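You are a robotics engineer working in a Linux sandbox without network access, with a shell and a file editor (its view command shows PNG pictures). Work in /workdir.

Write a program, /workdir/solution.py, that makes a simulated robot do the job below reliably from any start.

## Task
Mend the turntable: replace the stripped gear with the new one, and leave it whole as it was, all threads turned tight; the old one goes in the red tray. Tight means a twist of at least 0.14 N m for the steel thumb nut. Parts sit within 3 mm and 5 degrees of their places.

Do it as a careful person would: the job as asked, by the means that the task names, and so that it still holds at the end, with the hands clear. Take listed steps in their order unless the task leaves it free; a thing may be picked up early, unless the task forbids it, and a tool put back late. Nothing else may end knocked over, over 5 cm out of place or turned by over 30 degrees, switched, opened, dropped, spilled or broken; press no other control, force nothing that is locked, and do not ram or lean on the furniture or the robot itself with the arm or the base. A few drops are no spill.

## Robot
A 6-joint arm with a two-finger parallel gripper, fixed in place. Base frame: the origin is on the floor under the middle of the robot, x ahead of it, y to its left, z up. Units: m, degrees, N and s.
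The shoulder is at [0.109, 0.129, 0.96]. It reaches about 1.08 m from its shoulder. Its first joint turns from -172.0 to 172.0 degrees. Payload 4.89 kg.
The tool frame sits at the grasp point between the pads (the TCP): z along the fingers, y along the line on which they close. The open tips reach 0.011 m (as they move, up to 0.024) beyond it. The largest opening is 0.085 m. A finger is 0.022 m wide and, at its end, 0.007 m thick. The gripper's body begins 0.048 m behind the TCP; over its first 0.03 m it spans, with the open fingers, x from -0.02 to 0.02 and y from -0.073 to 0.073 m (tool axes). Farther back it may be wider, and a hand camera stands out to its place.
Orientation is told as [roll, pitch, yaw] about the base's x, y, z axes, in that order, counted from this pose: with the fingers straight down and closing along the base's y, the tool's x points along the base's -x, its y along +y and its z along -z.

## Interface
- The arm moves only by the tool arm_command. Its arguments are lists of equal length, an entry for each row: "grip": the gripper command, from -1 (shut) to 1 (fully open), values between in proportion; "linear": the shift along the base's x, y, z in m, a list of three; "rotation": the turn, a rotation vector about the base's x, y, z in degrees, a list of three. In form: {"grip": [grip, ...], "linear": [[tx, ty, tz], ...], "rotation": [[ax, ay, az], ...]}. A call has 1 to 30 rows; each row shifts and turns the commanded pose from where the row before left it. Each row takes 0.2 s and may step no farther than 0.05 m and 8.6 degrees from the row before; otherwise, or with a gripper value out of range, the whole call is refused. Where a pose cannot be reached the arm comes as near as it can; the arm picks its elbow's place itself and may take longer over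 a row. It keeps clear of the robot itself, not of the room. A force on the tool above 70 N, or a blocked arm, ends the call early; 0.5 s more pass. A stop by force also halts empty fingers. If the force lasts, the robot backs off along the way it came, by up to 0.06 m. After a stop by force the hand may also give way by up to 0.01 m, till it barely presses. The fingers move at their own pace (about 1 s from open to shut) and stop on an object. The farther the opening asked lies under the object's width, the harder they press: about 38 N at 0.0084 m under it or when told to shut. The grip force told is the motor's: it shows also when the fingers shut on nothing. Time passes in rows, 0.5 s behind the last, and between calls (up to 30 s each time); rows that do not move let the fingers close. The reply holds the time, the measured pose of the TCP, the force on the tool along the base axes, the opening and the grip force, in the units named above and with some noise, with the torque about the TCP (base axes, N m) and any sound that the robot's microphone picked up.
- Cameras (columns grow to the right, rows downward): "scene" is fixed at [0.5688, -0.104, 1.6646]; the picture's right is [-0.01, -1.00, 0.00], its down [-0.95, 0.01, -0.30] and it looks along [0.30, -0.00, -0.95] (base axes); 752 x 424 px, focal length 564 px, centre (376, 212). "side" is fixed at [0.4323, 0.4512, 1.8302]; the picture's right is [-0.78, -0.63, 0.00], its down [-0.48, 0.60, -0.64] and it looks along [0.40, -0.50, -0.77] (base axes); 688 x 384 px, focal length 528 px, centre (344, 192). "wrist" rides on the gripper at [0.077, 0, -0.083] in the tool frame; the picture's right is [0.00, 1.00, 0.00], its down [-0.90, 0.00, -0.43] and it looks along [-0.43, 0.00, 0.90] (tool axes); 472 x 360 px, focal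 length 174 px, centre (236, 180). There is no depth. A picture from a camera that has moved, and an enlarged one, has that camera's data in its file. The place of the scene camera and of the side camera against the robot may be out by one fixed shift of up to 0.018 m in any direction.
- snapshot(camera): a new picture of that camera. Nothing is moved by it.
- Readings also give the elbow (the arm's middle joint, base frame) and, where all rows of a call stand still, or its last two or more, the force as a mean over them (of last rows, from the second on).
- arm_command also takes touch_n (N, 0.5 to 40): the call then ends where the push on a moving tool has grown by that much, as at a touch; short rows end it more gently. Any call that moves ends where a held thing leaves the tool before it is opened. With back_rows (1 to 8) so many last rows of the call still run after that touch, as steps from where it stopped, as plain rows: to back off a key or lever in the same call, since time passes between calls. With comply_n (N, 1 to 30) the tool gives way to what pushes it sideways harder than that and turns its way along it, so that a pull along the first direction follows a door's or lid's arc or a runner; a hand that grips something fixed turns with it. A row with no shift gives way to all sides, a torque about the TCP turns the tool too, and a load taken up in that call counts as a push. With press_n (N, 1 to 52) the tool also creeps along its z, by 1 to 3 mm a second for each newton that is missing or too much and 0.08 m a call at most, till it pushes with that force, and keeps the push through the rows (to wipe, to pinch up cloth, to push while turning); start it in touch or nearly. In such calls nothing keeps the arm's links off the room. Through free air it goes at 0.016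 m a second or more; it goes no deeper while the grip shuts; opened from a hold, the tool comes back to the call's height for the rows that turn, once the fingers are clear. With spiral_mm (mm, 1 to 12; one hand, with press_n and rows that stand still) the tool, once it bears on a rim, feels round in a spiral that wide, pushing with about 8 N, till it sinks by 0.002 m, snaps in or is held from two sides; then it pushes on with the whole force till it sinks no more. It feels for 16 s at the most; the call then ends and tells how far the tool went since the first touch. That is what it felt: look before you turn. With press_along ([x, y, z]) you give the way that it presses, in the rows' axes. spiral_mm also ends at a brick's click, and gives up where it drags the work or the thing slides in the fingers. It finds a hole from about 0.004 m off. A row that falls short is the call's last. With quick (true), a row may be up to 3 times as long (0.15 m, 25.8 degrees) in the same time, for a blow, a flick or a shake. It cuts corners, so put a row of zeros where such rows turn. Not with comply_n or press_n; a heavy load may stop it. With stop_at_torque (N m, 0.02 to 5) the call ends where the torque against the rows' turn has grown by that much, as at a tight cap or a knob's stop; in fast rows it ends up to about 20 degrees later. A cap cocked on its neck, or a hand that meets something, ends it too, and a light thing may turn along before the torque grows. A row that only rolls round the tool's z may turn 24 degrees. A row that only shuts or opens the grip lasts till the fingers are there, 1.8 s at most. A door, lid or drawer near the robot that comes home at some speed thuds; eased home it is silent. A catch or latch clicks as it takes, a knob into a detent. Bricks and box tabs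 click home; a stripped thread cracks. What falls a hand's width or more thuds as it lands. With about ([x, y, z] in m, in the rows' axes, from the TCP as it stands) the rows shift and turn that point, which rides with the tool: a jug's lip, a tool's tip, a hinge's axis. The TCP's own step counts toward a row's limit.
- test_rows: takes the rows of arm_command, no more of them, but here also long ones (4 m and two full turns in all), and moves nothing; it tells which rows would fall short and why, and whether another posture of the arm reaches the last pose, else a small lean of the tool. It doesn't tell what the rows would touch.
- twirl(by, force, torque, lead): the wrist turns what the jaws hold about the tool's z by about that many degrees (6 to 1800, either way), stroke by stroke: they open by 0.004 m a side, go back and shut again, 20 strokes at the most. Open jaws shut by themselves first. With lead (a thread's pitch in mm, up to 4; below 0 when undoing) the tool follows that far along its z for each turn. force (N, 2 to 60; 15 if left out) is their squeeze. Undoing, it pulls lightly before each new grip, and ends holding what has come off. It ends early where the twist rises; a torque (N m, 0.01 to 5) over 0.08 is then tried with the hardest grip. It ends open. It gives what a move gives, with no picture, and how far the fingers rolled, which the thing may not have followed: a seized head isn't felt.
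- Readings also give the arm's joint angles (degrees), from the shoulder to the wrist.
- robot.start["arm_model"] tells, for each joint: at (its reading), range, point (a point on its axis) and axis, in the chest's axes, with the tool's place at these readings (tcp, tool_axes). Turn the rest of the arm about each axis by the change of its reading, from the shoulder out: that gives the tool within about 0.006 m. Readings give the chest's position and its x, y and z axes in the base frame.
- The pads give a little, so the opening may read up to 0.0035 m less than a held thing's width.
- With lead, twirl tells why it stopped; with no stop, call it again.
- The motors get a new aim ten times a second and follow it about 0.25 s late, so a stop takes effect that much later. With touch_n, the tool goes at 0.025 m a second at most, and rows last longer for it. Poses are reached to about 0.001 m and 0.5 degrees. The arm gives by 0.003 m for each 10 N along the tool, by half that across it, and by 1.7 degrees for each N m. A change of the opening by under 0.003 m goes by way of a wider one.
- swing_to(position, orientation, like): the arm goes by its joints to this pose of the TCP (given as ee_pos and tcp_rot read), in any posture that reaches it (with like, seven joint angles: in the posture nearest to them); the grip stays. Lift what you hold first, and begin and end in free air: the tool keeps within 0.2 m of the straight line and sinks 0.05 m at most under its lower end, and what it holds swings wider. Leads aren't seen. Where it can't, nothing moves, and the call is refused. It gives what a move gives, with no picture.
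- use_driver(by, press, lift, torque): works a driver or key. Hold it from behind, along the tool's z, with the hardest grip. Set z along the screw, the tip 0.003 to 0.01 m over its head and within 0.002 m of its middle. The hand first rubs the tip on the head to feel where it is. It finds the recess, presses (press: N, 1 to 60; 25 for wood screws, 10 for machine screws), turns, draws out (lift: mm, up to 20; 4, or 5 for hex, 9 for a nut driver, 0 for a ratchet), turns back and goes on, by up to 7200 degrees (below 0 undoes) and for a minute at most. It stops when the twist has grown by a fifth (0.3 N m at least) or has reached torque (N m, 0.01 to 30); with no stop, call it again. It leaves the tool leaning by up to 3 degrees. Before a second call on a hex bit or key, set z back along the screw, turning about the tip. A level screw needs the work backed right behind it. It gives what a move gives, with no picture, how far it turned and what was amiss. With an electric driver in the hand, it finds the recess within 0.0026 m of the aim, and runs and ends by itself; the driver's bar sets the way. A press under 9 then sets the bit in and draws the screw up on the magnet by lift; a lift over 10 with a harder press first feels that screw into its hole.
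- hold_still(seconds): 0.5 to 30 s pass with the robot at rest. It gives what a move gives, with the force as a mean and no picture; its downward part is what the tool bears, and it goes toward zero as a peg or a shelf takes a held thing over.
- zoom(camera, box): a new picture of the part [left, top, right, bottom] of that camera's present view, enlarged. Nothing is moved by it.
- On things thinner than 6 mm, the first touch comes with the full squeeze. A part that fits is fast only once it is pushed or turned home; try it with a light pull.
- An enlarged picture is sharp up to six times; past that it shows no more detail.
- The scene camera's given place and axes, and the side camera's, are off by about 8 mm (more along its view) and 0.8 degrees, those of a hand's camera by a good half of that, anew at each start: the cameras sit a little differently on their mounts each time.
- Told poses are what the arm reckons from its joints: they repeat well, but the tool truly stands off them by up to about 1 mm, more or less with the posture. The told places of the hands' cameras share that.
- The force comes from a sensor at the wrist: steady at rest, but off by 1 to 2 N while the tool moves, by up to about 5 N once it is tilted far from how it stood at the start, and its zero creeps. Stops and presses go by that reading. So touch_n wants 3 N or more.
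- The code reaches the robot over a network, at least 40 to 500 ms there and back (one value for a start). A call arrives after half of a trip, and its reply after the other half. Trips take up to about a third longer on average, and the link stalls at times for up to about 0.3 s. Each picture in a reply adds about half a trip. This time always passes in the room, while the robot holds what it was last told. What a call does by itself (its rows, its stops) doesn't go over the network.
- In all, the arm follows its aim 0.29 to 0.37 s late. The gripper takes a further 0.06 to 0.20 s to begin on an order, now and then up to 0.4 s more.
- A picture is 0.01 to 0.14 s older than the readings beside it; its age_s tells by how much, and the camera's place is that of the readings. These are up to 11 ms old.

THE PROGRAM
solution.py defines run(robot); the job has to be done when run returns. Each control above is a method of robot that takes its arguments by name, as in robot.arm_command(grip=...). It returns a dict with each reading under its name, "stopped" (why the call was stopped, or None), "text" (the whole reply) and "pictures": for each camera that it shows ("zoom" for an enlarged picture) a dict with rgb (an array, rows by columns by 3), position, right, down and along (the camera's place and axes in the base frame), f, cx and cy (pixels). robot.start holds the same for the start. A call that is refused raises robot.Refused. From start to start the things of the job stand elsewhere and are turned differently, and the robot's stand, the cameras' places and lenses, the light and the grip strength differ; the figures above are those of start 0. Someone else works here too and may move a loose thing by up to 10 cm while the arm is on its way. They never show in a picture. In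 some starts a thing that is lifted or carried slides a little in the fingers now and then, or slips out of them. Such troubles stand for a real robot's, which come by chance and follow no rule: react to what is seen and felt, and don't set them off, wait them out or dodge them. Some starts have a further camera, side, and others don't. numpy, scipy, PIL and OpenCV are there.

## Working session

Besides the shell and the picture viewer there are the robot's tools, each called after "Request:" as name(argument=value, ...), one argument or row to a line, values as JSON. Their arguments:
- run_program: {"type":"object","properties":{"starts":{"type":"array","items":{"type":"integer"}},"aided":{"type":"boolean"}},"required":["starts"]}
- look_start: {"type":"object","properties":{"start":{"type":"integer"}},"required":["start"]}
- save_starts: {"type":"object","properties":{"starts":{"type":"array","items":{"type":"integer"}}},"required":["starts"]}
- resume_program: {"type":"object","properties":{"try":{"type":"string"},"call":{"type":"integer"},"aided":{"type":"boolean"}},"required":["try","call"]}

Start 0 reads:
time: 0.0
ee_pos: [0.5582, -0.0472, 1.0441]
tcp_rot: [0.0, 0.0, 0.0]
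ft_force: [0.0, 0.0, 0.0]
moment: [0.0, 0.0, 0.0]
gripper_width: 0.0853
gripper_force: 0.0
joint angles: [-21.0, 0.4, 0.0, 104.2, 104.6, 90.0, -21.0]
elbow: [0.065, 0.0061, 1.3851]
chest position: [0.0002, -0.0, 0.9599]
chest axes: [[1.0, 0.0, 0.0], [0.0, 1.0, 0.0], [0.0, 0.0, 1.0]]
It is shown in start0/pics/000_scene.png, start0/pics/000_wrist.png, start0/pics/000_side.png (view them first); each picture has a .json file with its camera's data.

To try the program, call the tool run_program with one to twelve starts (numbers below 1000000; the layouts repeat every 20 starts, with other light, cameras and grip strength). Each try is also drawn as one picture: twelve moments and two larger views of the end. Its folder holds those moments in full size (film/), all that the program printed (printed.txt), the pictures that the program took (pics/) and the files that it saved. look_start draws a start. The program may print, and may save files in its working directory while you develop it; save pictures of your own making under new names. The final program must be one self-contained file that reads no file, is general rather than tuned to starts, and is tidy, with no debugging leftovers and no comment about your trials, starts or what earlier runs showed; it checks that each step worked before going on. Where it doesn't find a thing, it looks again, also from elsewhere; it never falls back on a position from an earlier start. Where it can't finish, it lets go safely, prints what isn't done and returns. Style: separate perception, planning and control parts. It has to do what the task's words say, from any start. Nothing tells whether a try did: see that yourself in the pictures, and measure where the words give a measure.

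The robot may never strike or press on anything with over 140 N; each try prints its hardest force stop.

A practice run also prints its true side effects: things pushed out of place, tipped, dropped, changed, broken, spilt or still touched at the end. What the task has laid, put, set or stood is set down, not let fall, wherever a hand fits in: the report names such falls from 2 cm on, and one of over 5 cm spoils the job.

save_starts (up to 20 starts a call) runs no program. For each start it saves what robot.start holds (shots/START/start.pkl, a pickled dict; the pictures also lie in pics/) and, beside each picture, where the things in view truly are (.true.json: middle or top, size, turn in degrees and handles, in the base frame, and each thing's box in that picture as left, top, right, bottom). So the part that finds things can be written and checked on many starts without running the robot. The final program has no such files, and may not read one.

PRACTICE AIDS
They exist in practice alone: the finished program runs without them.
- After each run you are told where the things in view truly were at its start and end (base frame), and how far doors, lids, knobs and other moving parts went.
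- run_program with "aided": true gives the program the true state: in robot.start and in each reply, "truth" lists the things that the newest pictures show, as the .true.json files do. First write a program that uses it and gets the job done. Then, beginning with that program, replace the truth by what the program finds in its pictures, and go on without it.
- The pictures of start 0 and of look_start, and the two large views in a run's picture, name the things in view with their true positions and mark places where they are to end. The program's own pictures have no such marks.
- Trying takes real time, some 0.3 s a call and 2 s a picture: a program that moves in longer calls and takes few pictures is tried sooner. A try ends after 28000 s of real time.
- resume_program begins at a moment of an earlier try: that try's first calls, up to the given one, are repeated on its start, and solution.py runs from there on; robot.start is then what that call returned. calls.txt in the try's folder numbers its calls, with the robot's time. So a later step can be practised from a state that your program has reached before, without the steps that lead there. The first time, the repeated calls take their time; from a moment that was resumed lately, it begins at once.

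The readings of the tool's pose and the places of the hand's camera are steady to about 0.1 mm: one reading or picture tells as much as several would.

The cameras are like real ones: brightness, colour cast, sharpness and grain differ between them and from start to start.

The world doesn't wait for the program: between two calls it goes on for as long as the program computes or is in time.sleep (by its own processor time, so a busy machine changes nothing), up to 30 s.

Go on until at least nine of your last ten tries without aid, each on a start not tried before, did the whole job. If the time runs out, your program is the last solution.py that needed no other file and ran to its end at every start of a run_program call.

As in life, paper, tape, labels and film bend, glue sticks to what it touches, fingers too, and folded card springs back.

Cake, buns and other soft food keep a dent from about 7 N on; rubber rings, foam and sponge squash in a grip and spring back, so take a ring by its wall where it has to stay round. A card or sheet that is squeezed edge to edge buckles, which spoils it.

```bash
cd /workdir; ls -laR . | head -50; for f in start0/pics/*.json; do echo $f; cat $f; echo; done; nproc; free -g; python3 -V
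```

```text
.:
total 16
drwxr-xr-x  4 agent agent 4096 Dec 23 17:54 .
drwxr-xr-x 22 root  root  4096 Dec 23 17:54 ..
drwxr-xr-x  2 agent agent 4096 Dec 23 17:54 pics
drwxr-xr-x  3 agent agent 4096 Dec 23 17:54 start0

./pics:
total 8
drwxr-xr-x 2 agent agent 4096 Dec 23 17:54 .
drwxr-xr-x 4 agent agent 4096 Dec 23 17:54 ..

./start0:
total 12
drwxr-xr-x 3 agent agent 4096 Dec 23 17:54 .
drwxr-xr-x 4 agent agent 4096 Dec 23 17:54 ..
drwxr-xr-x 2 agent agent 4096 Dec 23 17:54 pics

./start0/pics:
total 1188
drwxr-xr-x 2 agent agent   4096 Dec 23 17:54 .
drwxr-xr-x 3 agent agent   4096 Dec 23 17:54 ..
-rw-r--r-- 1 agent agent    198 Jan  1  1970 000_scene.json
-rw-r--r-- 1 agent agent 530278 Jan  1  1970 000_scene.png
-rw-r--r-- 1 agent agent    199 Jan  1  1970 000_side.json
-rw-r--r-- 1 agent agent 419485 Jan  1  1970 000_side.png
-rw-r--r-- 1 agent agent    195 Jan  1  1970 000_wrist.json
-rw-r--r-- 1 agent agent 239133 Jan  1  1970 000_wrist.png
start0/pics/000_scene.json
{"position": [0.5688, -0.104, 1.6646], "right": [-0.015, -0.9999, 0.0], "down": [-0.9527, 0.0143, -0.3035], "along": [0.3034, -0.0046, -0.9528], "f": 564.4, "cx": 376.0, "cy": 212.0, "age_s": 0.072}
start0/pics/000_side.json
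{"position": [0.4323, 0.4512, 1.8302], "right": [-0.7796, -0.6263, 0.0], "down": [-0.4799, 0.5973, -0.6425], "along": [0.4024, -0.5009, -0.7662], "f": 527.5, "cx": 344.0, "cy": 192.0, "age_s": 0.074}
start0/pics/000_wrist.json
{"position": [0.4802, -0.048, 1.1273], "right": [0.0005, 1.0, 0.0004], "down": [0.9026, -0.0007, 0.4304], "along": [0.4304, 0.0001, -0.9026], "f": 173.7, "cx": 236.0, "cy": 180.0, "age_s": 0.096}
2
               total        used        free      shared  buff/cache   available
Mem:               3           0           3           0           0           3
Swap:              0           0           0
Python 3.13.15
```

View /workdir/start0/pics/000_scene.png

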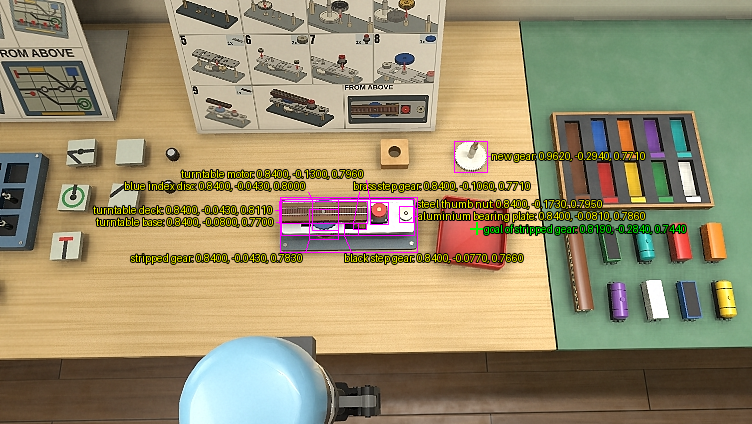

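View /workdir/start0/pics/000_wrist.png

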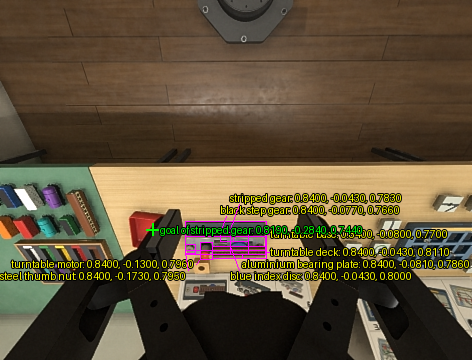

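View /workdir/start0/pics/000_side.png

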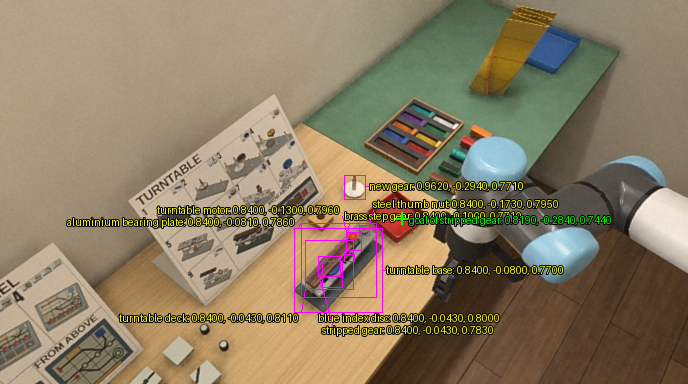

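Request:
save_starts(
  starts=[0,1,2,3,4,5,6,7,8,9,10,11,12,13,14,15,16,17,18,19],
)

```text
shots/0: start.pkl, pics/000_scene.true.json, pics/000_wrist.true.json, pics/000_side.true.json
shots/1: start.pkl, pics/000_scene.true.json, pics/000_wrist.true.json, pics/000_side.true.json
shots/2: start.pkl, pics/000_scene.true.json, pics/000_wrist.true.json, pics/000_side.true.json
shots/3: start.pkl, pics/000_scene.true.json, pics/000_wrist.true.json, pics/000_side.true.json
shots/4: start.pkl, pics/000_scene.true.json, pics/000_wrist.true.json, pics/000_side.true.json
shots/5: start.pkl, pics/000_scene.true.json, pics/000_wrist.true.json, pics/000_side.true.json
shots/6: start.pkl, pics/000_scene.true.json, pics/000_wrist.true.json, pics/000_side.true.json
shots/7: start.pkl, pics/000_scene.true.json, pics/000_wrist.true.json, pics/000_side.true.json
shots/8: start.pkl, pics/000_scene.true.json, pics/000_wrist.true.json, pics/000_side.true.json
shots/9: start.pkl, pics/000_scene.true.json, pics/000_wrist.true.json, pics/000_side.true.json
shots/10: start.pkl, pics/000_scene.true.json, pics/000_wrist.true.json, pics/000_side.true.json
shots/11: start.pkl, pics/000_scene.true.json, pics/000_wrist.true.json, pics/000_side.true.json
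shots/12: start.pkl, pics/000_scene.true.json, pics/000_wrist.true.json, pics/000_side.true.json
shots/13: start.pkl, pics/000_scene.true.json, pics/000_wrist.true.json, pics/000_side.true.json
shots/14: start.pkl, pics/000_scene.true.json, pics/000_wrist.true.json, pics/000_side.true.json
shots/15: start.pkl, pics/000_scene.true.json, pics/000_wrist.true.json, pics/000_side.true.json
shots/16: start.pkl, pics/000_scene.true.json, pics/000_wrist.true.json, pics/000_side.true.json
shots/17: start.pkl, pics/000_scene.true.json, pics/000_wrist.true.json, pics/000_side.true.json
shots/18: start.pkl, pics/000_scene.true.json, pics/000_wrist.true.json, pics/000_side.true.json
shots/19: start.pkl, pics/000_scene.true.json, pics/000_wrist.true.json, pics/000_side.true.json
```

```bash
cd /workdir; ls shots/0/pics shots/1/pics; cat shots/0/pics/000_scene.true.json; python3 -c "
import pickle
d=pickle.load(open('shots/0/start.pkl','rb'))
for k,v in d.items():
    if k!='pictures': print(k,':',v)
print({c:{k:(v if k!='rgb' else v.shape) for k,v in p.items()} for c,p in d['pictures'].items()})
"
```

```text
shots/0/pics:
000_scene.json
000_scene.png
000_scene.true.json
000_side.json
000_side.png
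000_side.true.json
000_wrist.json
000_wrist.png
000_wrist.true.json

shots/1/pics:
000_scene.json
000_scene.png
000_scene.true.json
000_side.json
000_side.png
000_side.true.json
000_wrist.json
000_wrist.png
000_wrist.true.json
{"time_s": 0.0, "things": [{"name": "new gear", "centre": [0.962, -0.294, 0.771], "size": [0.053, 0.053, 0.062], "yaw": 49.0, "tilt": 0, "foot_top_z": [0.74, 0.802], "box": [454, 141, 487, 172]}, {"name": "black step gear", "centre": [0.84, -0.077, 0.766], "size": [0.043, 0.043, 0.028], "yaw": -90.0, "tilt": 0, "foot_top_z": [0.752, 0.78], "box": [344, 223, 358, 235]}, {"name": "brass step gear", "centre": [0.84, -0.106, 0.771], "size": [0.035, 0.035, 0.02], "yaw": -90.0, "tilt": 0, "foot_top_z": [0.761, 0.78], "box": [353, 223, 366, 229]}, {"name": "aluminium bearing plate", "centre": [0.84, -0.081, 0.786], "size": [0.211, 0.056, 0.008], "yaw": -90.0, "tilt": 0, "foot_top_z": [0.782, 0.79], "box": [281, 199, 414, 235]}, {"name": "turntable motor", "centre": [0.84, -0.13, 0.796], "size": [0.028, 0.028, 0.05], "yaw": -90.0, "tilt": 0, "foot_top_z": [0.771, 0.821], "box": [370, 202, 388, 224]}, {"name": "blue index disc", "centre": [0.84, -0.043, 0.8], "size": [0.049, 0.049, 0.008], "yaw": -90.0, "tilt": 0, "foot_top_z": [0.796, 0.804], "box": [312, 199, 338, 230]}, {"name": "turntable deck", "centre": [0.84, -0.043, 0.811], "size": [0.136, 0.03, 0.014], "yaw": -90.0, "tilt": 0, "foot_top_z": [0.804, 0.818], "box": [279, 201, 367, 223]}, {"name": "steel thumb nut", "centre": [0.84, -0.173, 0.795], "size": [0.022, 0.022, 0.011], "yaw": -90.0, "tilt": 0, "foot_top_z": [0.79, 0.801], "box": [399, 206, 413, 222]}, {"name": "stripped gear", "centre": [0.84, -0.043, 0.783], "size": [0.053, 0.053, 0.062], "yaw": -90.0, "tilt": 0, "foot_top_z": [0.752, 0.814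], "box": [309, 209, 338, 239]}, {"name": "red tray", "top": [0.819, -0.284, 0.744], "size": [0.1, 0.1], "yaw": 171.0}, {"name": "turntable base", "centre": [0.84, -0.08, 0.77], "size": [0.226, 0.09, 0.061], "yaw": -90.0, "tilt": 0, "foot_top_z": [0.74, 0.801], "box": [280, 197, 417, 252]}]}stopped : None
text : time: 0.0
ee_pos: [0.5582, -0.0472, 1.0441]
tcp_rot: [0.0, 0.0, 0.0]
ft_force: [0.0, 0.0, 0.0]
moment: [0.0, 0.0, 0.0]
gripper_width: 0.0853
gripper_force: 0.0
joint angles: [-21.0, 0.4, 0.0, 104.2, 104.6, 90.0, -21.0]
elbow: [0.065, 0.0061, 1.3851]
chest position: [0.0002, -0.0, 0.9599]
chest axes: [[1.0, 0.0, 0.0], [0.0, 1.0, 0.0], [0.0, 0.0, 1.0]]
time : 0.0
ee_pos : [0.5582, -0.0472, 1.0441]
tcp_rot : [0.0, 0.0, 0.0]
ft_force : [0.0, 0.0, 0.0]
moment : [0.0, 0.0, 0.0]
gripper_width : 0.0853
gripper_force : 0.0
joint angles : [-21.0, 0.4, 0.0, 104.2, 104.6, 90.0, -21.0]
elbow : [0.065, 0.0061, 1.3851]
chest position : [0.0002, -0.0, 0.9599]
chest axes : [[1.0, 0.0, 0.0], [0.0, 1.0, 0.0], [0.0, 0.0, 1.0]]
arm_model : {'at': [-20.97, 0.39, 0.0, 104.21, 104.62, 89.99, -20.98], 'range': [[-170.0, 170.0], [-95.0, 112.0], [0.0, 0.0], [2.0, 164.0], [-66.0, 273.0], [-170.0, 170.0], [-175.0, 175.0]], 'point': [[0.06, 0.0, 0.0], [0.1094, 0.1289, 0.0], [0.1094, 0.1289, 0.0], [0.0652, 0.0055, 0.425], [0.4194, -0.1302, 0.3262], [0.4648, -0.0116, 0.3262], [0.5583, -0.0474, 0.2262]], 'axis': [[0.0, 0.0, 1.0], [0.3578, 0.9338, 0.0], [0.0, 0.0, 0.0], [0.3578, 0.9338, 0.0], [-0.3578, -0.9338, 0.0], [-0.9338, 0.3578, -0.0005], [0.0005, -0.0001, -1.0]], 'slides': [False, False, False, False, False, False, False], 'tcp': [0.5583, -0.0474, 0.0842], 'tool_axes': [[-1.0, -0.0002, -0.0005], [-0.0002, 1.0, -0.0001], [0.0005, -0.0001, -1.0]]}
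{'scene': {'position': array([ 0.5688, -0.104 ,  1.6646]), 'right': array([-0.015 , -0.9999,  0.    ]), 'down': array([-0.9527,  0.0143, -0.3035]), 'along': array([ 0.3034, -0.0046, -0.9528]), 'f': 564.4, 'cx': 376.0, 'cy': 212.0, 'age_s': 0.072, 'rgb': (424, 752, 3)}, 'wrist': {'position': array([ 0.4802, -0.048 ,  1.1273]), 'right': array([5.e-04, 1.e+00, 4.e-04]), 'down': array([ 9.026e-01, -7.000e-04,  4.304e-01]), 'along': array([ 4.304e-01,  1.000e-04, -9.026e-01]), 'f': 173.7, 'cx': 236.0, 'cy': 180.0, 'age_s': 0.096, 'rgb': (360, 472, 3)}, 'side': {'position': array([0.4323, 0.4512, 1.8302]), 'right': array([-0.7796, -0.6263,  0.    ]), 'down': array([-0.4799,  0.5973, -0.6425]), 'along': array([ 0.4024, -0.5009, -0.7662]), 'f': 527.5, 'cx': 344.0, 'cy': 192.0, 'age_s': 0.074, 'rgb': (384, 688, 3)}}
```

```bash
cd /workdir; python3 -c "
import pickle,json,os
for s in range(20):
    d=pickle.load(open(f'shots/{s}/start.pkl','rb'))
    t=json.load(open(f'shots/{s}/pics/000_scene.true.json'))
    print(s,list(d['pictures']),d['ee_pos'],d['pictures']['scene']['position'],d['pictures']['scene']['f'],d['pictures']['scene']['rgb'].shape,d['pictures']['wrist']['f'],d['pictures']['wrist']['rgb'].shape)
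"
```

```text
0 ['scene', 'wrist', 'side'] [0.5582, -0.0472, 1.0441] [ 0.5688 -0.104   1.6646] 564.4 (424, 752, 3) 173.7 (360, 472, 3)
1 ['scene', 'wrist', 'side'] [0.5684, -0.0411, 1.0567] [ 0.1727 -0.7161  1.1337] 582.5 (424, 752, 3) 173.7 (360, 472, 3)
2 ['scene', 'wrist', 'side'] [0.5235, -0.2338, 1.0048] [ 0.6113 -0.2533  1.68  ] 532.2 (424, 752, 3) 173.7 (360, 472, 3)
3 ['scene', 'wrist', 'side'] [0.5501, 0.1067, 0.9973] [ 0.4102 -0.0534  2.0118] 582.5 (424, 752, 3) 173.7 (360, 472, 3)
4 ['scene', 'wrist', 'side'] [0.3815, -0.2835, 1.012] [ 5.3380e-01 -1.0000e-04  1.6859e+00] 582.5 (424, 752, 3) 173.7 (360, 472, 3)
5 ['scene', 'wrist', 'side'] [0.5809, 0.2028, 1.0875] [ 0.6455 -0.0214  1.6879] 539.4 (424, 752, 3) 173.7 (360, 472, 3)
6 ['scene', 'wrist', 'side'] [0.4916, -0.3882, 1.0719] [ 0.4539 -0.1438  2.0112] 582.5 (424, 752, 3) 173.7 (360, 472, 3)
7 ['scene', 'wrist', 'side'] [0.5817, -0.0116, 1.0331] [0.5795 0.0568 1.6527] 515.2 (424, 752, 3) 173.7 (360, 472, 3)
8 ['scene', 'wrist', 'side'] [0.5766, -0.1214, 0.9874] [ 0.5215 -0.2114  1.6665] 509.3 (424, 752, 3) 173.7 (360, 472, 3)
9 ['scene', 'wrist', 'side'] [0.4373, 0.2127, 1.0682] [3.4530e-01 1.0000e-04 2.0116e+00] 582.5 (424, 752, 3) 173.7 (360, 472, 3)
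10 ['scene', 'wrist', 'side'] [0.3812, -0.2249, 1.0233] [0.3769 0.0082 1.6433] 582.5 (424, 752, 3) 173.7 (360, 472, 3)
11 ['scene', 'wrist', 'side'] [0.5965, 0.1812, 1.0444] [0.527  0.6846 1.3042] 582.5 (424, 752, 3) 173.7 (360, 472, 3)
12 ['scene', 'wrist', 'side'] [0.5736, 0.0863, 1.0141] [ 0.4434 -0.1039  1.615 ] 527.2 (424, 752, 3) 173.7 (360, 472, 3)
13 ['scene', 'wrist', 'side'] [0.5428, 0.1377, 1.0054] [0.5604 0.5921 1.2749] 582.5 (424, 752, 3) 173.7 (360, 472, 3)
14 ['scene', 'wrist', 'side'] [0.5219, -0.2117, 1.07] [ 0.3027 -0.6065  1.3348] 582.5 (424, 752, 3) 173.7 (360, 472, 3)
15 ['scene', 'wrist', 'side'] [0.5387, -0.2867, 1.0624] [ 0.5141 -0.0598  1.6606] 482.1 (424, 752, 3) 173.7 (360, 472, 3)
16 ['scene', 'wrist', 'side'] [0.525, 0.2729, 1.0397] [0.4735 0.088  1.662 ] 543.5 (424, 752, 3) 173.7 (360, 472, 3)
17 ['scene', 'wrist', 'side'] [0.4372, -0.038, 1.0314] [0.5514 0.0091 1.6888] 524.5 (424, 752, 3) 173.7 (360, 472, 3)
18 ['scene', 'wrist', 'side'] [0.3242, -0.3812, 0.9965] [ 0.5809 -0.324   1.7396] 524.6 (424, 752, 3) 173.7 (360, 472, 3)
19 ['scene', 'wrist', 'side'] [0.6051, -0.0434, 1.0669] [0.2814 0.4343 1.2407] 582.5 (424, 752, 3) 173.7 (360, 472, 3)
```

```bash
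cd /workdir; python3 -c "
import pickle,json,os
for s in range(20):
    th={}
    for c in ['scene','side','wrist']:
        t=json.load(open(f'shots/{s}/pics/000_{c}.true.json'))
        for x in t['things']: th.setdefault(x['name'],x)
    print('---',s)
    for n,x in th.items():
        if s<3 or n in('turntable base','new gear','red tray','steel thumb nut') : print('  ',n,x.get('centre',x.get('top')),x['size'],x['yaw'],x.get('foot_top_z'))
    print('   names',len(th), sorted(th) if s<1 or len(th)!=11 else '')
"
python3 -c "
from PIL import Image
import pickle
ims=[Image.fromarray(pickle.load(open(f'/workdir/shots/{s}/start.pkl','rb'))['pictures']['scene']['rgb']) for s in range(20)]
for k in range(0,20,6):
    M=Image.new('RGB',(752*2,424*3))
    for i,im in enumerate(ims[k:k+6]): M.paste(im,((i%2)*752,(i//2)*424))
    M.save(f'/tmp/m{k}.png')
"
```

```text
--- 0
   new gear [0.962, -0.294, 0.771] [0.053, 0.053, 0.062] 49.0 [0.74, 0.802]
   black step gear [0.84, -0.077, 0.766] [0.043, 0.043, 0.028] -90.0 [0.752, 0.78]
   brass step gear [0.84, -0.106, 0.771] [0.035, 0.035, 0.02] -90.0 [0.761, 0.78]
   aluminium bearing plate [0.84, -0.081, 0.786] [0.211, 0.056, 0.008] -90.0 [0.782, 0.79]
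   turntable motor [0.84, -0.13, 0.796] [0.028, 0.028, 0.05] -90.0 [0.771, 0.821]
   blue index disc [0.84, -0.043, 0.8] [0.049, 0.049, 0.008] -90.0 [0.796, 0.804]
   turntable deck [0.84, -0.043, 0.811] [0.136, 0.03, 0.014] -90.0 [0.804, 0.818]
   steel thumb nut [0.84, -0.173, 0.795] [0.022, 0.022, 0.011] -90.0 [0.79, 0.801]
   stripped gear [0.84, -0.043, 0.783] [0.053, 0.053, 0.062] -90.0 [0.752, 0.814]
   red tray [0.819, -0.284, 0.744] [0.1, 0.1] 171.0 None
   turntable base [0.84, -0.08, 0.77] [0.226, 0.09, 0.061] -90.0 [0.74, 0.801]
   names 11 ['aluminium bearing plate', 'black step gear', 'blue index disc', 'brass step gear', 'new gear', 'red tray', 'steel thumb nut', 'stripped gear', 'turntable base', 'turntable deck', 'turntable motor']
--- 1
   new gear [0.808, -0.049, 0.771] [0.053, 0.053, 0.062] 31.0 [0.74, 0.802]
   black step gear [0.69, -0.077, 0.766] [0.043, 0.043, 0.028] -90.0 [0.752, 0.78]
   brass step gear [0.69, -0.106, 0.771] [0.035, 0.035, 0.02] -90.0 [0.761, 0.78]
   aluminium bearing plate [0.69, -0.081, 0.786] [0.211, 0.056, 0.008] -90.0 [0.782, 0.79]
   turntable motor [0.69, -0.13, 0.796] [0.028, 0.028, 0.05] -90.0 [0.771, 0.821]
   blue index disc [0.69, -0.043, 0.8] [0.049, 0.049, 0.008] -90.0 [0.796, 0.804]
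   turntable deck [0.69, -0.043, 0.811] [0.136, 0.03, 0.014] -90.0 [0.804, 0.818]
   steel thumb nut [0.69, 0.012, 0.795] [0.022, 0.022, 0.011] -90.0 [0.79, 0.801]
   stripped gear [0.69, -0.043, 0.783] [0.053, 0.053, 0.062] -90.0 [0.752, 0.814]
   red tray [0.645, -0.305, 0.744] [0.1, 0.1] -90.0 None
   turntable base [0.69, -0.08, 0.77] [0.226, 0.09, 0.061] -90.0 [0.74, 0.801]
   wooden motor rest [0.815, -0.16, 0.75] [0.048, 0.048, 0.021] -90.0 [0.74, 0.761]
   black switch cap [0.76, 0.225, 0.748] [0.02, 0.02, 0.016] -90.0 [0.74, 0.756]
   names 13 ['aluminium bearing plate', 'black step gear', 'black switch cap', 'blue index disc', 'brass step gear', 'new gear', 'red tray', 'steel thumb nut', 'stripped gear', 'turntable base', 'turntable deck', 'turntable motor', 'wooden motor rest']
--- 2
   new gear [0.912, -0.289, 0.771] [0.053, 0.053, 0.062] 52.0 [0.74, 0.802]
   black step gear [0.84, -0.027, 0.766] [0.043, 0.043, 0.028] -90.0 [0.752, 0.78]
   brass step gear [0.84, -0.056, 0.771] [0.035, 0.035, 0.02] -90.0 [0.761, 0.78]
   aluminium bearing plate [0.84, -0.031, 0.786] [0.211, 0.056, 0.008] -90.0 [0.782, 0.79]
   turntable motor [0.84, -0.08, 0.796] [0.028, 0.028, 0.05] -90.0 [0.771, 0.821]
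   blue index disc [0.84, 0.007, 0.8] [0.049, 0.049, 0.008] -90.0 [0.796, 0.804]
   turntable deck [0.84, 0.007, 0.811] [0.136, 0.03, 0.014] -90.0 [0.804, 0.818]
   steel thumb nut [0.84, -0.123, 0.795] [0.022, 0.022, 0.011] -90.0 [0.79, 0.801]
   stripped gear [0.84, 0.007, 0.783] [0.053, 0.053, 0.062] -90.0 [0.752, 0.814]
   red tray [0.795, -0.255, 0.744] [0.1, 0.1] -90.0 None
   brown railcar [0.755, -0.402, 0.756] [0.024, 0.134, 0.032] -89.0 [0.74, 0.771]
   purple tank wagon [0.703, -0.46, 0.756] [0.023, 0.064, 0.033] -93.0 [0.74, 0.773]
   white goods wagon [0.703, -0.517, 0.756] [0.024, 0.064, 0.032] -88.0 [0.74, 0.771]
   green coal wagon [0.797, -0.46, 0.751] [0.023, 0.064, 0.023] -87.0 [0.74, 0.763]
   names 14 ['aluminium bearing plate', 'black step gear', 'blue index disc', 'brass step gear', 'brown railcar', 'green coal wagon', 'new gear', 'purple tank wagon', 'red tray', 'steel thumb nut', 'stripped gear', 'turntable deck', 'turntable motor', 'white goods wagon']
--- 3
   new gear [0.849, -0.203, 0.771] [0.053, 0.053, 0.062] -58.0 [0.74, 0.802]
   steel thumb nut [0.74, -0.123, 0.795] [0.022, 0.022, 0.011] -90.0 [0.79, 0.801]
   red tray [0.695, -0.255, 0.744] [0.1, 0.1] -90.0 None
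   turntable base [0.74, -0.03, 0.77] [0.226, 0.09, 0.061] -90.0 [0.74, 0.801]
   names 14 ['aluminium bearing plate', 'black step gear', 'black switch cap', 'blue index disc', 'brass step gear', 'buffer stop tile', 'curve tile', 'new gear', 'red tray', 'steel thumb nut', 'stripped gear', 'turntable base', 'turntable deck', 'turntable motor']
--- 4
   new gear [0.839, -0.238, 0.771] [0.053, 0.053, 0.062] 166.0 [0.74, 0.802]
   steel thumb nut [0.74, -0.173, 0.795] [0.022, 0.022, 0.011] -90.0 [0.79, 0.801]
   red tray [0.695, -0.305, 0.744] [0.1, 0.1] -90.0 None
   names 13 ['aluminium bearing plate', 'black step gear', 'blue index disc', 'brass step gear', 'brown railcar', 'new gear', 'purple tank wagon', 'red tray', 'steel thumb nut', 'stripped gear', 'turntable deck', 'turntable motor', 'white goods wagon']
--- 5
   new gear [0.914, -0.247, 0.771] [0.053, 0.053, 0.062] -18.0 [0.74, 0.802]
   steel thumb nut [0.84, 0.112, 0.795] [0.022, 0.022, 0.011] -90.0 [0.79, 0.801]
   red tray [0.795, -0.205, 0.744] [0.1, 0.1] -90.0 None
   names 10 ['aluminium bearing plate', 'black step gear', 'blue index disc', 'brass step gear', 'new gear', 'red tray', 'steel thumb nut', 'stripped gear', 'turntable deck', 'turntable motor']
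--- 6
   new gear [0.88, -0.333, 0.771] [0.053, 0.053, 0.062] -141.0 [0.74, 0.802]
   steel thumb nut [0.79, -0.173, 0.795] [0.022, 0.022, 0.011] -90.0 [0.79, 0.801]
   red tray [0.745, -0.305, 0.744] [0.1, 0.1] -90.0 None
   names 15 ['aluminium bearing plate', 'black step gear', 'blue coal wagon', 'blue index disc', 'brass step gear', 'brown railcar', 'green coal wagon', 'new gear', 'purple tank wagon', 'red tray', 'steel thumb nut', 'stripped gear', 'turntable deck', 'turntable motor', 'white goods wagon']
--- 7
   new gear [0.945, -0.199, 0.771] [0.053, 0.053, 0.062] -34.0 [0.74, 0.802]
   steel thumb nut [0.84, -0.073, 0.795] [0.022, 0.022, 0.011] -90.0 [0.79, 0.801]
   red tray [0.795, -0.205, 0.744] [0.1, 0.1] -90.0 None
   turntable base [0.84, 0.02, 0.77] [0.226, 0.09, 0.061] -90.0 [0.74, 0.801]
   names 11 
--- 8
   new gear [0.907, -0.378, 0.771] [0.053, 0.053, 0.062] 100.0 [0.74, 0.802]
   steel thumb nut [0.79, -0.223, 0.795] [0.022, 0.022, 0.011] -90.0 [0.79, 0.801]
   red tray [0.745, -0.355, 0.744] [0.1, 0.1] -90.0 None
   turntable base [0.79, -0.13, 0.77] [0.226, 0.09, 0.061] -90.0 [0.74, 0.801]
   names 12 ['aluminium bearing plate', 'black step gear', 'blue index disc', 'brass step gear', 'new gear', 'red tray', 'steel thumb nut', 'stripped gear', 'turntable base', 'turntable deck', 'turntable motor', 'wooden motor rest']
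--- 9
   new gear [0.777, -0.218, 0.771] [0.053, 0.053, 0.062] 161.0 [0.74, 0.802]
   steel thumb nut [0.69, -0.123, 0.795] [0.022, 0.022, 0.011] -90.0 [0.79, 0.801]
   red tray [0.645, -0.255, 0.744] [0.1, 0.1] -90.0 None
   names 11 
--- 10
   new gear [0.813, -0.303, 0.771] [0.053, 0.053, 0.062] -137.0 [0.74, 0.802]
   steel thumb nut [0.74, -0.173, 0.795] [0.022, 0.022, 0.011] -90.0 [0.79, 0.801]
   red tray [0.695, -0.305, 0.744] [0.1, 0.1] -90.0 None
   names 12 ['aluminium bearing plate', 'black step gear', 'blue index disc', 'brass step gear', 'brown railcar', 'new gear', 'purple tank wagon', 'red tray', 'steel thumb nut', 'stripped gear', 'turntable deck', 'turntable motor']
--- 11
   new gear [0.95, -0.161, 0.771] [0.053, 0.053, 0.062] -176.0 [0.74, 0.802]
   steel thumb nut [0.74, 0.162, 0.795] [0.022, 0.022, 0.011] -90.0 [0.79, 0.801]
   red tray [0.695, -0.155, 0.744] [0.1, 0.1] -90.0 None
   turntable base [0.74, 0.07, 0.77] [0.226, 0.09, 0.061] -90.0 [0.74, 0.801]
   names 14 ['aluminium bearing plate', 'black step gear', 'black switch cap', 'blue index disc', 'brass step gear', 'curve tile', 'new gear', 'red tray', 'steel thumb nut', 'stripped gear', 'turntable base', 'turntable deck', 'turntable motor', 'wooden motor rest']
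--- 12
   new gear [0.856, -0.299, 0.771] [0.053, 0.053, 0.062] 86.0 [0.74, 0.802]
   steel thumb nut [0.74, -0.223, 0.795] [0.022, 0.022, 0.011] -90.0 [0.79, 0.801]
   red tray [0.734, -0.359, 0.744] [0.1, 0.1] -66.0 None
   turntable base [0.74, -0.13, 0.77] [0.226, 0.09, 0.061] -90.0 [0.74, 0.801]
   names 15 ['aluminium bearing plate', 'black step gear', 'black switch cap', 'blue index disc', 'brass step gear', 'buffer stop tile', 'curve tile', 'new gear', 'red tray', 'steel thumb nut', 'stripped gear', 'turntable base', 'turntable deck', 'turntable motor', 'turntable tile']
--- 13
   new gear [0.868, 0.061, 0.771] [0.053, 0.053, 0.062] 6.0 [0.74, 0.802]
   steel thumb nut [0.74, 0.112, 0.795] [0.022, 0.022, 0.011] -90.0 [0.79, 0.801]
   red tray [0.695, -0.205, 0.744] [0.1, 0.1] -90.0 None
   turntable base [0.74, 0.02, 0.77] [0.226, 0.09, 0.061] -90.0 [0.74, 0.801]
   names 13 ['aluminium bearing plate', 'black step gear', 'black switch cap', 'blue index disc', 'brass step gear', 'curve tile', 'new gear', 'red tray', 'steel thumb nut', 'stripped gear', 'turntable base', 'turntable deck', 'turntable motor']
--- 14
   new gear [0.97, -0.036, 0.771] [0.053, 0.053, 0.062] 5.0 [0.74, 0.802]
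   steel thumb nut [0.84, 0.012, 0.795] [0.022, 0.022, 0.011] -90.0 [0.79, 0.801]
   red tray [0.811, -0.286, 0.744] [0.1, 0.1] -121.0 None
   names 9 ['aluminium bearing plate', 'black step gear', 'blue index disc', 'new gear', 'red tray', 'steel thumb nut', 'stripped gear', 'turntable deck', 'turntable motor']
--- 15
   new gear [0.871, -0.331, 0.771] [0.053, 0.053, 0.062] 90.0 [0.74, 0.802]
   steel thumb nut [0.74, -0.173, 0.795] [0.022, 0.022, 0.011] -90.0 [0.79, 0.801]
   red tray [0.695, -0.305, 0.744] [0.1, 0.1] -90.0 None
   turntable base [0.74, -0.08, 0.77] [0.226, 0.09, 0.061] -90.0 [0.74, 0.801]
   names 15 ['aluminium bearing plate', 'black step gear', 'blue index disc', 'brass step gear', 'brown railcar', 'green coal wagon', 'new gear', 'purple tank wagon', 'red tray', 'steel thumb nut', 'stripped gear', 'turntable base', 'turntable deck', 'turntable motor', 'white goods wagon']
--- 16
   new gear [0.811, -0.178, 0.771] [0.053, 0.053, 0.062] 64.0 [0.74, 0.802]
   steel thumb nut [0.69, -0.073, 0.795] [0.022, 0.022, 0.011] -90.0 [0.79, 0.801]
   red tray [0.646, -0.165, 0.744] [0.1, 0.1] -177.0 None
   turntable base [0.69, 0.02, 0.77] [0.226, 0.09, 0.061] -90.0 [0.74, 0.801]
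   names 15 ['aluminium bearing plate', 'black step gear', 'black switch cap', 'blue index disc', 'brass step gear', 'buffer stop tile', 'curve tile', 'new gear', 'red tray', 'steel thumb nut', 'stripped gear', 'turntable base', 'turntable deck', 'turntable motor', 'turntable tile']
--- 17
   new gear [0.888, -0.266, 0.771] [0.053, 0.053, 0.062] -31.0 [0.74, 0.802]
   steel thumb nut [0.79, -0.123, 0.795] [0.022, 0.022, 0.011] -90.0 [0.79, 0.801]
   red tray [0.745, -0.255, 0.744] [0.1, 0.1] -90.0 None
   names 10 ['aluminium bearing plate', 'black step gear', 'blue index disc', 'brass step gear', 'new gear', 'red tray', 'steel thumb nut', 'stripped gear', 'turntable deck', 'turntable motor']
--- 18
   new gear [0.916, -0.31, 0.771] [0.053, 0.053, 0.062] -82.0 [0.74, 0.802]
   steel thumb nut [0.84, -0.173, 0.795] [0.022, 0.022, 0.011] -90.0 [0.79, 0.801]
   red tray [0.795, -0.305, 0.744] [0.1, 0.1] -90.0 None
   names 10 ['aluminium bearing plate', 'black step gear', 'blue index disc', 'brass step gear', 'new gear', 'red tray', 'steel thumb nut', 'stripped gear', 'turntable deck', 'turntable motor']
--- 19
   new gear [0.902, -0.279, 0.771] [0.053, 0.053, 0.062] 170.0 [0.74, 0.802]
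   steel thumb nut [0.79, 0.012, 0.795] [0.022, 0.022, 0.011] -90.0 [0.79, 0.801]
   red tray [0.745, -0.305, 0.744] [0.1, 0.1] -90.0 None
   turntable base [0.79, -0.08, 0.77] [0.226, 0.09, 0.061] -90.0 [0.74, 0.801]
   names 11 
```

View /tmp/m0.png

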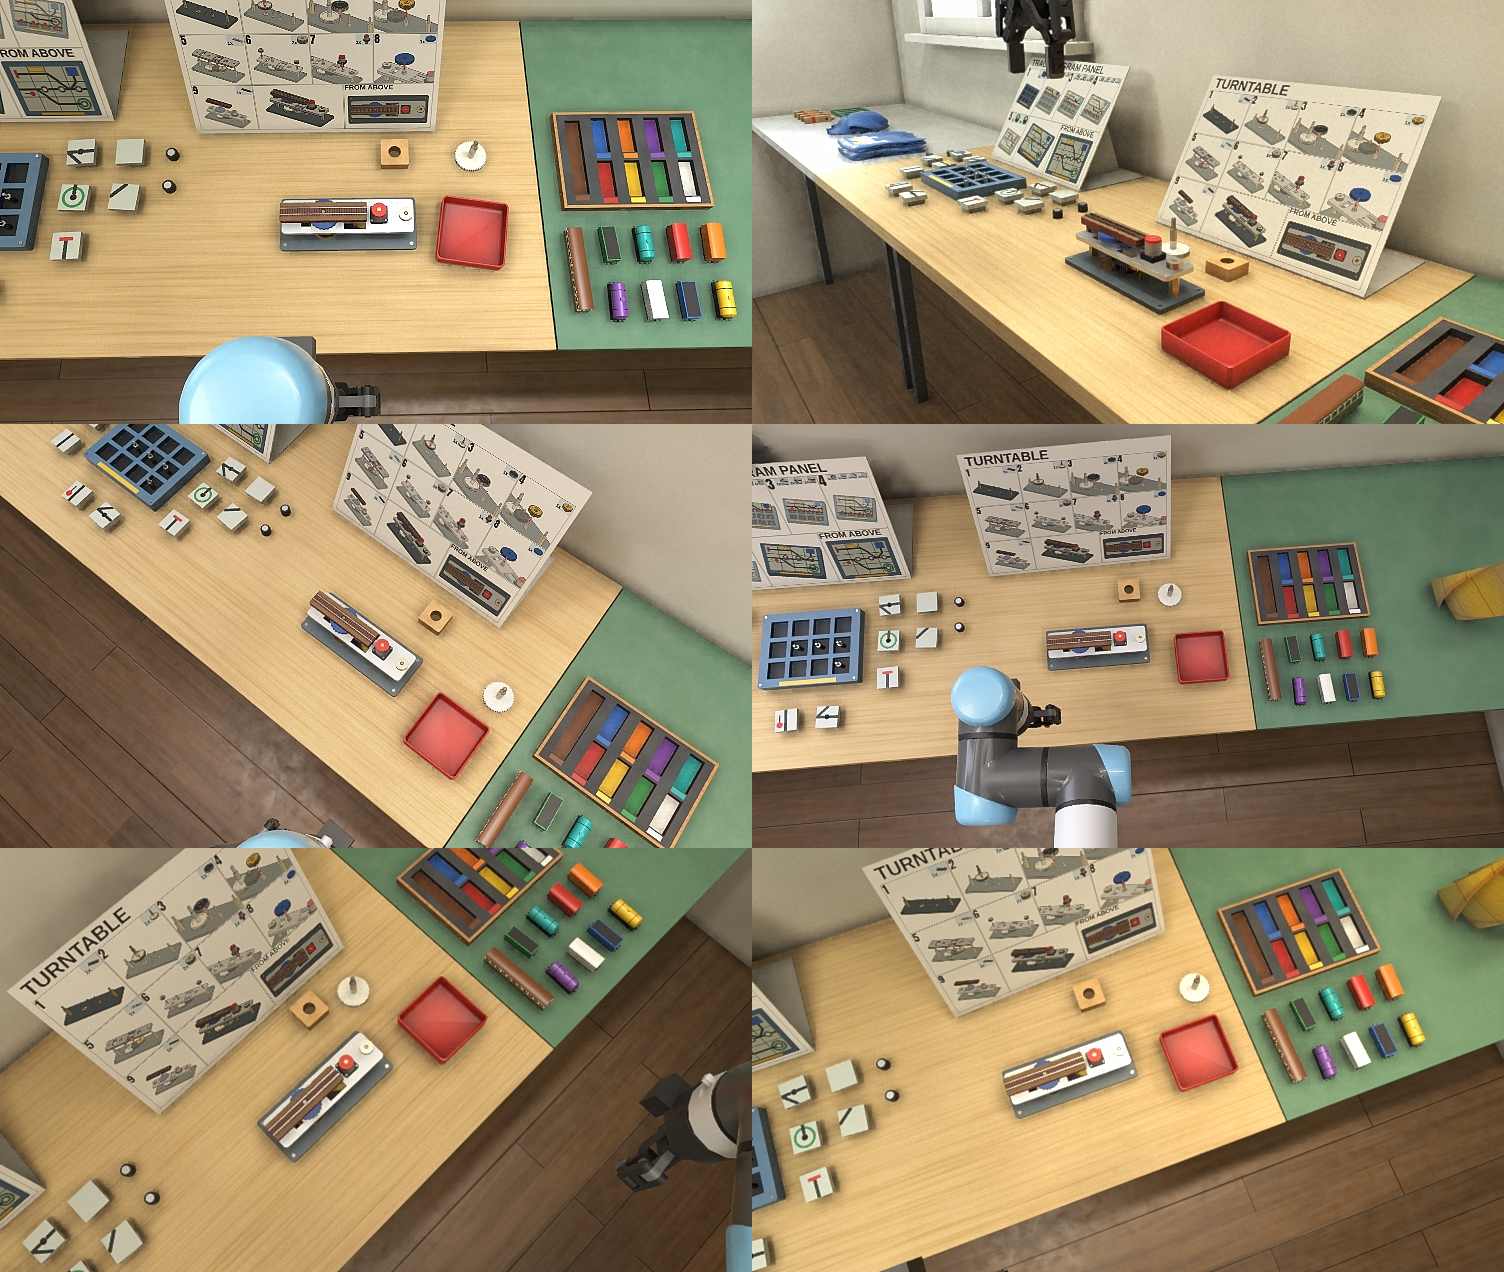

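```bash
cd /workdir; cat > solution.py <<'EOF'
import numpy as np, pickle
from PIL import Image
def proj(p,X):
    d=np.array(X)-p['position']; z=d@p['along']
    return p['cx']+p['f']*(d@p['right'])/z, p['cy']+p['f']*(d@p['down'])/z
def run(robot):
    T={t['name']:t for t in robot.start['truth']} if isinstance(robot.start['truth'],list) else robot.start['truth']
    print(robot.start['truth'])
    c=np.array(T['aluminium bearing plate']['centre'])
    for cam in ['scene','side']:
        p=robot.start['pictures'][cam]
        u,v=proj(p,c)
        r=robot.zoom(camera=cam,box=[int(u-80),int(v-50),int(u+80),int(v+50)])
        print({k:(x if k!='rgb' else x.shape) for k,x in r['pictures']['zoom'].items()})
    if abs(robot.start['ee_pos'][0]-0.5684)<1e-3:
        for b in ([400,60,700,300],[450,70,570,150],[560,85,690,175],[430,125,550,195],[550,145,680,225],[405,175,530,250],[520,200,650,290]):
            robot.zoom(camera='scene',box=b)
EOF
```

```text
(no output)
```

Request:
run_program(
  starts=[0,1],
  aided=true,
)

```text
start 0: the program ran to its end; ended at 0 s after 2 calls; force stops 0; side effects: none; picture: runs/002_start0/film.png
truly, at the start (base frame, m): new gear middle [0.962, -0.294, 0.771], turned 49.0 degrees; black step gear middle [0.84, -0.077, 0.766], turned -90.0 degrees; brass step gear middle [0.84, -0.106, 0.771], turned -90.0 degrees; aluminium bearing plate middle [0.84, -0.081, 0.786], turned -90.0 degrees; turntable motor middle [0.84, -0.13, 0.796], turned -90.0 degrees; blue index disc middle [0.84, -0.043, 0.8], turned -90.0 degrees; turntable deck middle [0.84, -0.043, 0.811], turned -90.0 degrees; steel thumb nut middle [0.84, -0.173, 0.795], turned -90.0 degrees; stripped gear middle [0.84, -0.043, 0.783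], turned -90.0 degrees; red tray top [0.819, -0.284, 0.744], turned 171.0 degrees; turntable base middle [0.84, -0.08, 0.77], turned -90.0 degrees
truly, at the end (base frame, m): new gear middle [0.962, -0.294, 0.771], turned 49.0 degrees; black step gear middle [0.84, -0.077, 0.766], turned -90.0 degrees; brass step gear middle [0.84, -0.106, 0.771], turned -90.0 degrees; aluminium bearing plate middle [0.84, -0.081, 0.786], turned -90.0 degrees; turntable motor middle [0.84, -0.13, 0.796], turned -90.0 degrees; blue index disc middle [0.84, -0.043, 0.8], turned -90.0 degrees; turntable deck middle [0.84, -0.043, 0.811], turned -90.0 degrees; steel thumb nut middle [0.84, 0.012, 0.795], turned -90.0 degrees; steel thumb nut middle [0.84, -0.173, 0.795], turned -90.0 degrees; stripped gear middle [0.84, -0.043, 0.783], turned -90.0 degrees; red tray top [0.819, -0.284, 0.744], turned 171.0 degrees; turntable base middle [0.84, -0.08, 0.77], turned -90.0 degrees
[{'name': 'new gear', 'centre': [0.962, -0.294, 0.771], 'size': [0.053, 0.053, 0.062], 'yaw': 49.0, 'tilt': 0, 'foot_top_z': [0.74, 0.802]}, {'name': 'black step gear', 'centre': [0.84, -0.077, 0.766], 'size': [0.043, 0.043, 0.028], 'yaw': -90.0, 'tilt': 0, 'foot_top_z': [0.752, 0.78]}, {'name': 'brass step gear', 'centre': [0.84, -0.106, 0.771], 'size': [0.035, 0.035, 0.02], 'yaw': -90.0, 'tilt': 0, 'foot_top_z': [0.761, 0.78]}, {'name': 'aluminium bearing plate', 'centre': [0.84, -0.081, 0.786], 'size': [0.211, 0.056, 0.008], 'yaw': -90.0, 'tilt': 0, 'foot_top_z': [0.782, 0.79]}, {'name': 'turntable motor', 'centre': [0.84, -0.13, 0.796], 'size': [0.028, 0.028, 0.05], 'yaw': -90.0, 'tilt': 0, 'foot_top_z': [0.771, 0.821]}, {'name': 'blue index disc', 'centre': [0.84, -0.043, 0.8], 'size': [0.049, 0.049, 0.008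], 'yaw': -90.0, 'tilt': 0, 'foot_top_z': [0.796, 0.804]}, {'name': 'turntable deck', 'centre': [0.84, -0.043, 0.811], 'size': [0.136, 0.03, 0.014], 'yaw': -90.0, 'tilt': 0, 'foot_top_z': [0.804, 0.818]}, {'name': 'steel thumb nut', 'centre': [0.84, -0.173, 0.795], 'size': [0.022, 0.022, 0.011], 'yaw': -90.0, 'tilt': 0, 'foot_top_z': [0.79, 0.801]}, {'name': 'stripped gear', 'centre': [0.84, -0.043, 0.783], 'size': [0.053, 0.053, 0.062], 'yaw': -90.0, 'tilt': 0, 'foot_top_z': [0.752, 0.814]}, {'name': 'red tray', 'top': [0.819, -0.284, 0.744], 'size': [0.1, 0.1], 'yaw': 171.0}, {'name': 'turntable base', 'centre': [0.84, -0.08, 0.77], 'size': [0.226, 0.09, 0.061], 'yaw': -90.0, 'tilt': 0, 'foot_top_z': [0.74, 0.801]}]
{'position': array([ 0.5688, -0.104 ,  1.6646]), 'right': array([-0.015 , -0.9999,  0.    ]), 'down': array([-0.9527,  0.0143, -0.3035]), 'along': array([ 0.3034, -0.0046, -0.9528]), 'f': 2393.1, 'cx': 448.1, 'cy': 190.8, 'age_s': 0.085, 'rgb': (424, 752, 3)}
{'position': array([0.4323, 0.4512, 1.8302]), 'right': array([-0.7796, -0.6263,  0.    ]), 'down': array([-0.4799,  0.5973, -0.6425]), 'along': array([ 0.4024, -0.5009, -0.7662]), 'f': 2025.7, 'cx': 321.0, 'cy': -65.3, 'age_s': 0.09, 'rgb': (384, 688, 3)}

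start 1: the program ran to its end; ended at 2 s after 9 calls; force stops 0; side effects: none; picture: runs/002_start1/film.png
truly, at the start (base frame, m): new gear middle [0.808, -0.049, 0.771], turned 31.0 degrees; black step gear middle [0.69, -0.077, 0.766], turned -90.0 degrees; brass step gear middle [0.69, -0.106, 0.771], turned -90.0 degrees; aluminium bearing plate middle [0.69, -0.081, 0.786], turned -90.0 degrees; turntable motor middle [0.69, -0.13, 0.796], turned -90.0 degrees; blue index disc middle [0.69, -0.043, 0.8], turned -90.0 degrees; turntable deck middle [0.69, -0.043, 0.811], turned -90.0 degrees; steel thumb nut middle [0.69, 0.012, 0.795], turned -90.0 degrees; steel thumb nut middle [0.69, -0.173, 0.795], turned -90.0 degrees; stripped gear middle [0.69, -0.043, 0.783], turned -90.0 degrees; red tray top [0.645, -0.305, 0.744], turned -90.0 degrees; turntable base middle [0.69, -0.08, 0.77], turned -90.0 degrees; wooden motor rest middle [0.815, -0.16, 0.75], turned -90.0 degrees; red tray middle [0.645, -0.305, 0.755], turned -90.0 degrees; black switch cap middle [0.76, 0.225, 0.748], turned -90.0 degrees
truly, at the end (base frame, m): new gear middle [0.808, -0.049, 0.771], turned 31.0 degrees; black step gear middle [0.69, -0.077, 0.766], turned -90.0 degrees; brass step gear middle [0.69, -0.106, 0.771], turned -90.0 degrees; aluminium bearing plate middle [0.69, -0.081, 0.786], turned -90.0 degrees; turntable motor middle [0.69, -0.13, 0.796], turned -90.0 degrees; blue index disc middle [0.69, -0.043, 0.8], turned -90.0 degrees; turntable deck middle [0.69, -0.043, 0.811], turned -90.0 degrees; steel thumb nut middle [0.69, 0.012, 0.795], turned -90.0 degrees; steel thumb nut middle [0.69, -0.173, 0.795], turned -90.0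 degrees; stripped gear middle [0.69, -0.043, 0.783], turned -90.0 degrees; red tray top [0.645, -0.305, 0.744], turned -90.0 degrees; turntable base middle [0.69, -0.08, 0.77], turned -90.0 degrees; wooden motor rest middle [0.815, -0.16, 0.75], turned -90.0 degrees; red tray middle [0.645, -0.305, 0.755], turned -90.0 degrees; black switch cap middle [0.76, 0.225, 0.748], turned -90.0 degrees
'name': 'black step gear', 'centre': [0.69, -0.077, 0.766], 'size': [0.043, 0.043, 0.028], 'yaw': -90.0, 'tilt': 0, 'foot_top_z': [0.752, 0.78]}, {'name': 'brass step gear', 'centre': [0.69, -0.106, 0.771], 'size': [0.035, 0.035, 0.02], 'yaw': -90.0, 'tilt': 0, 'foot_top_z': [0.761, 0.78]}, {'name': 'aluminium bearing plate', 'centre': [0.69, -0.081, 0.786], 'size': [0.211, 0.056, 0.008], 'yaw': -90.0, 'tilt': 0, 'foot_top_z': [0.782, 0.79]}, {'name': 'turntable motor', 'centre': [0.69, -0.13, 0.796], 'size': [0.028, 0.028, 0.05], 'yaw': -90.0, 'tilt': 0, 'foot_top_z': [0.771, 0.821]}, {'name': 'blue index disc', 'centre': [0.69, -0.043, 0.8], 'size': [0.049, 0.049, 0.008], 'yaw': -90.0, 'tilt': 0, 'foot_top_z': [0.796, 0.804]}, {'name': 'turntable deck', 'centre': [0.69, -0.043, 0.811], 'size': [0.136, 0.03, 0.014], 'yaw': -90.0, 'tilt': 0, 'foot_top_z': [0.804, 0.818]}, {'name': 'steel thumb nut', 'centre': [0.69, 0.012, 0.795], 'size': [0.022, 0.022, 0.011], 'yaw': -90.0, 'tilt': 0, 'foot_top_z': [0.79, 0.801]}, {'name': 'steel thumb nut', 'centre': [0.69, -0.173, 0.795], 'size': [0.022, 0.022, 0.011], 'yaw': -90.0, 'tilt': 0, 'foot_top_z': [0.79, 0.801]}, {'name': 'stripped gear', 'centre': [0.69, -0.043, 0.783], 'size': [0.053, 0.053, 0.062], 'yaw': -90.0, 'tilt': 0, 'foot_top_z': [0.752, 0.814]}, {'name': 'red tray', 'top': [0.645, -0.305, 0.744], 'size': [0.1, 0.1], 'yaw':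 -90.0}, {'name': 'turntable base', 'centre': [0.69, -0.08, 0.77], 'size': [0.226, 0.09, 0.061], 'yaw': -90.0, 'tilt': 0, 'foot_top_z': [0.74, 0.801]}, {'name': 'wooden motor rest', 'centre': [0.815, -0.16, 0.75], 'size': [0.048, 0.048, 0.021], 'yaw': -90.0, 'tilt': 0, 'foot_top_z': [0.74, 0.761]}, {'name': 'red tray', 'centre': [0.645, -0.305, 0.755], 'size': [0.11, 0.11, 0.03], 'yaw': -90.0, 'tilt': 0, 'foot_top_z': [0.74, 0.77]}, {'name': 'black switch cap', 'centre': [0.76, 0.225, 0.748], 'size': [0.02, 0.02, 0.016], 'yaw': -90.0, 'tilt': 0, 'foot_top_z': [0.74, 0.756]}]
{'position': array([ 0.1727, -0.7161,  1.1337]), 'right': array([ 0.7662, -0.6426,  0.    ]), 'down': array([-0.198 , -0.236 , -0.9514]), 'along': array([ 0.6114,  0.7289, -0.3081]), 'f': 2469.7, 'cx': 409.9, 'cy': -4.2, 'age_s': 0.116, 'rgb': (424, 752, 3)}
{'position': array([0.1915, 0.6354, 1.5334]), 'right': array([-0.8683, -0.4961,  0.    ]), 'down': array([-0.279 ,  0.4883, -0.8269]), 'along': array([ 0.4102, -0.718 , -0.5624]), 'f': 2025.7, 'cx': 482.2, 'cy': -34.6, 'age_s': 0.112, 'rgb': (384, 688, 3)}
```

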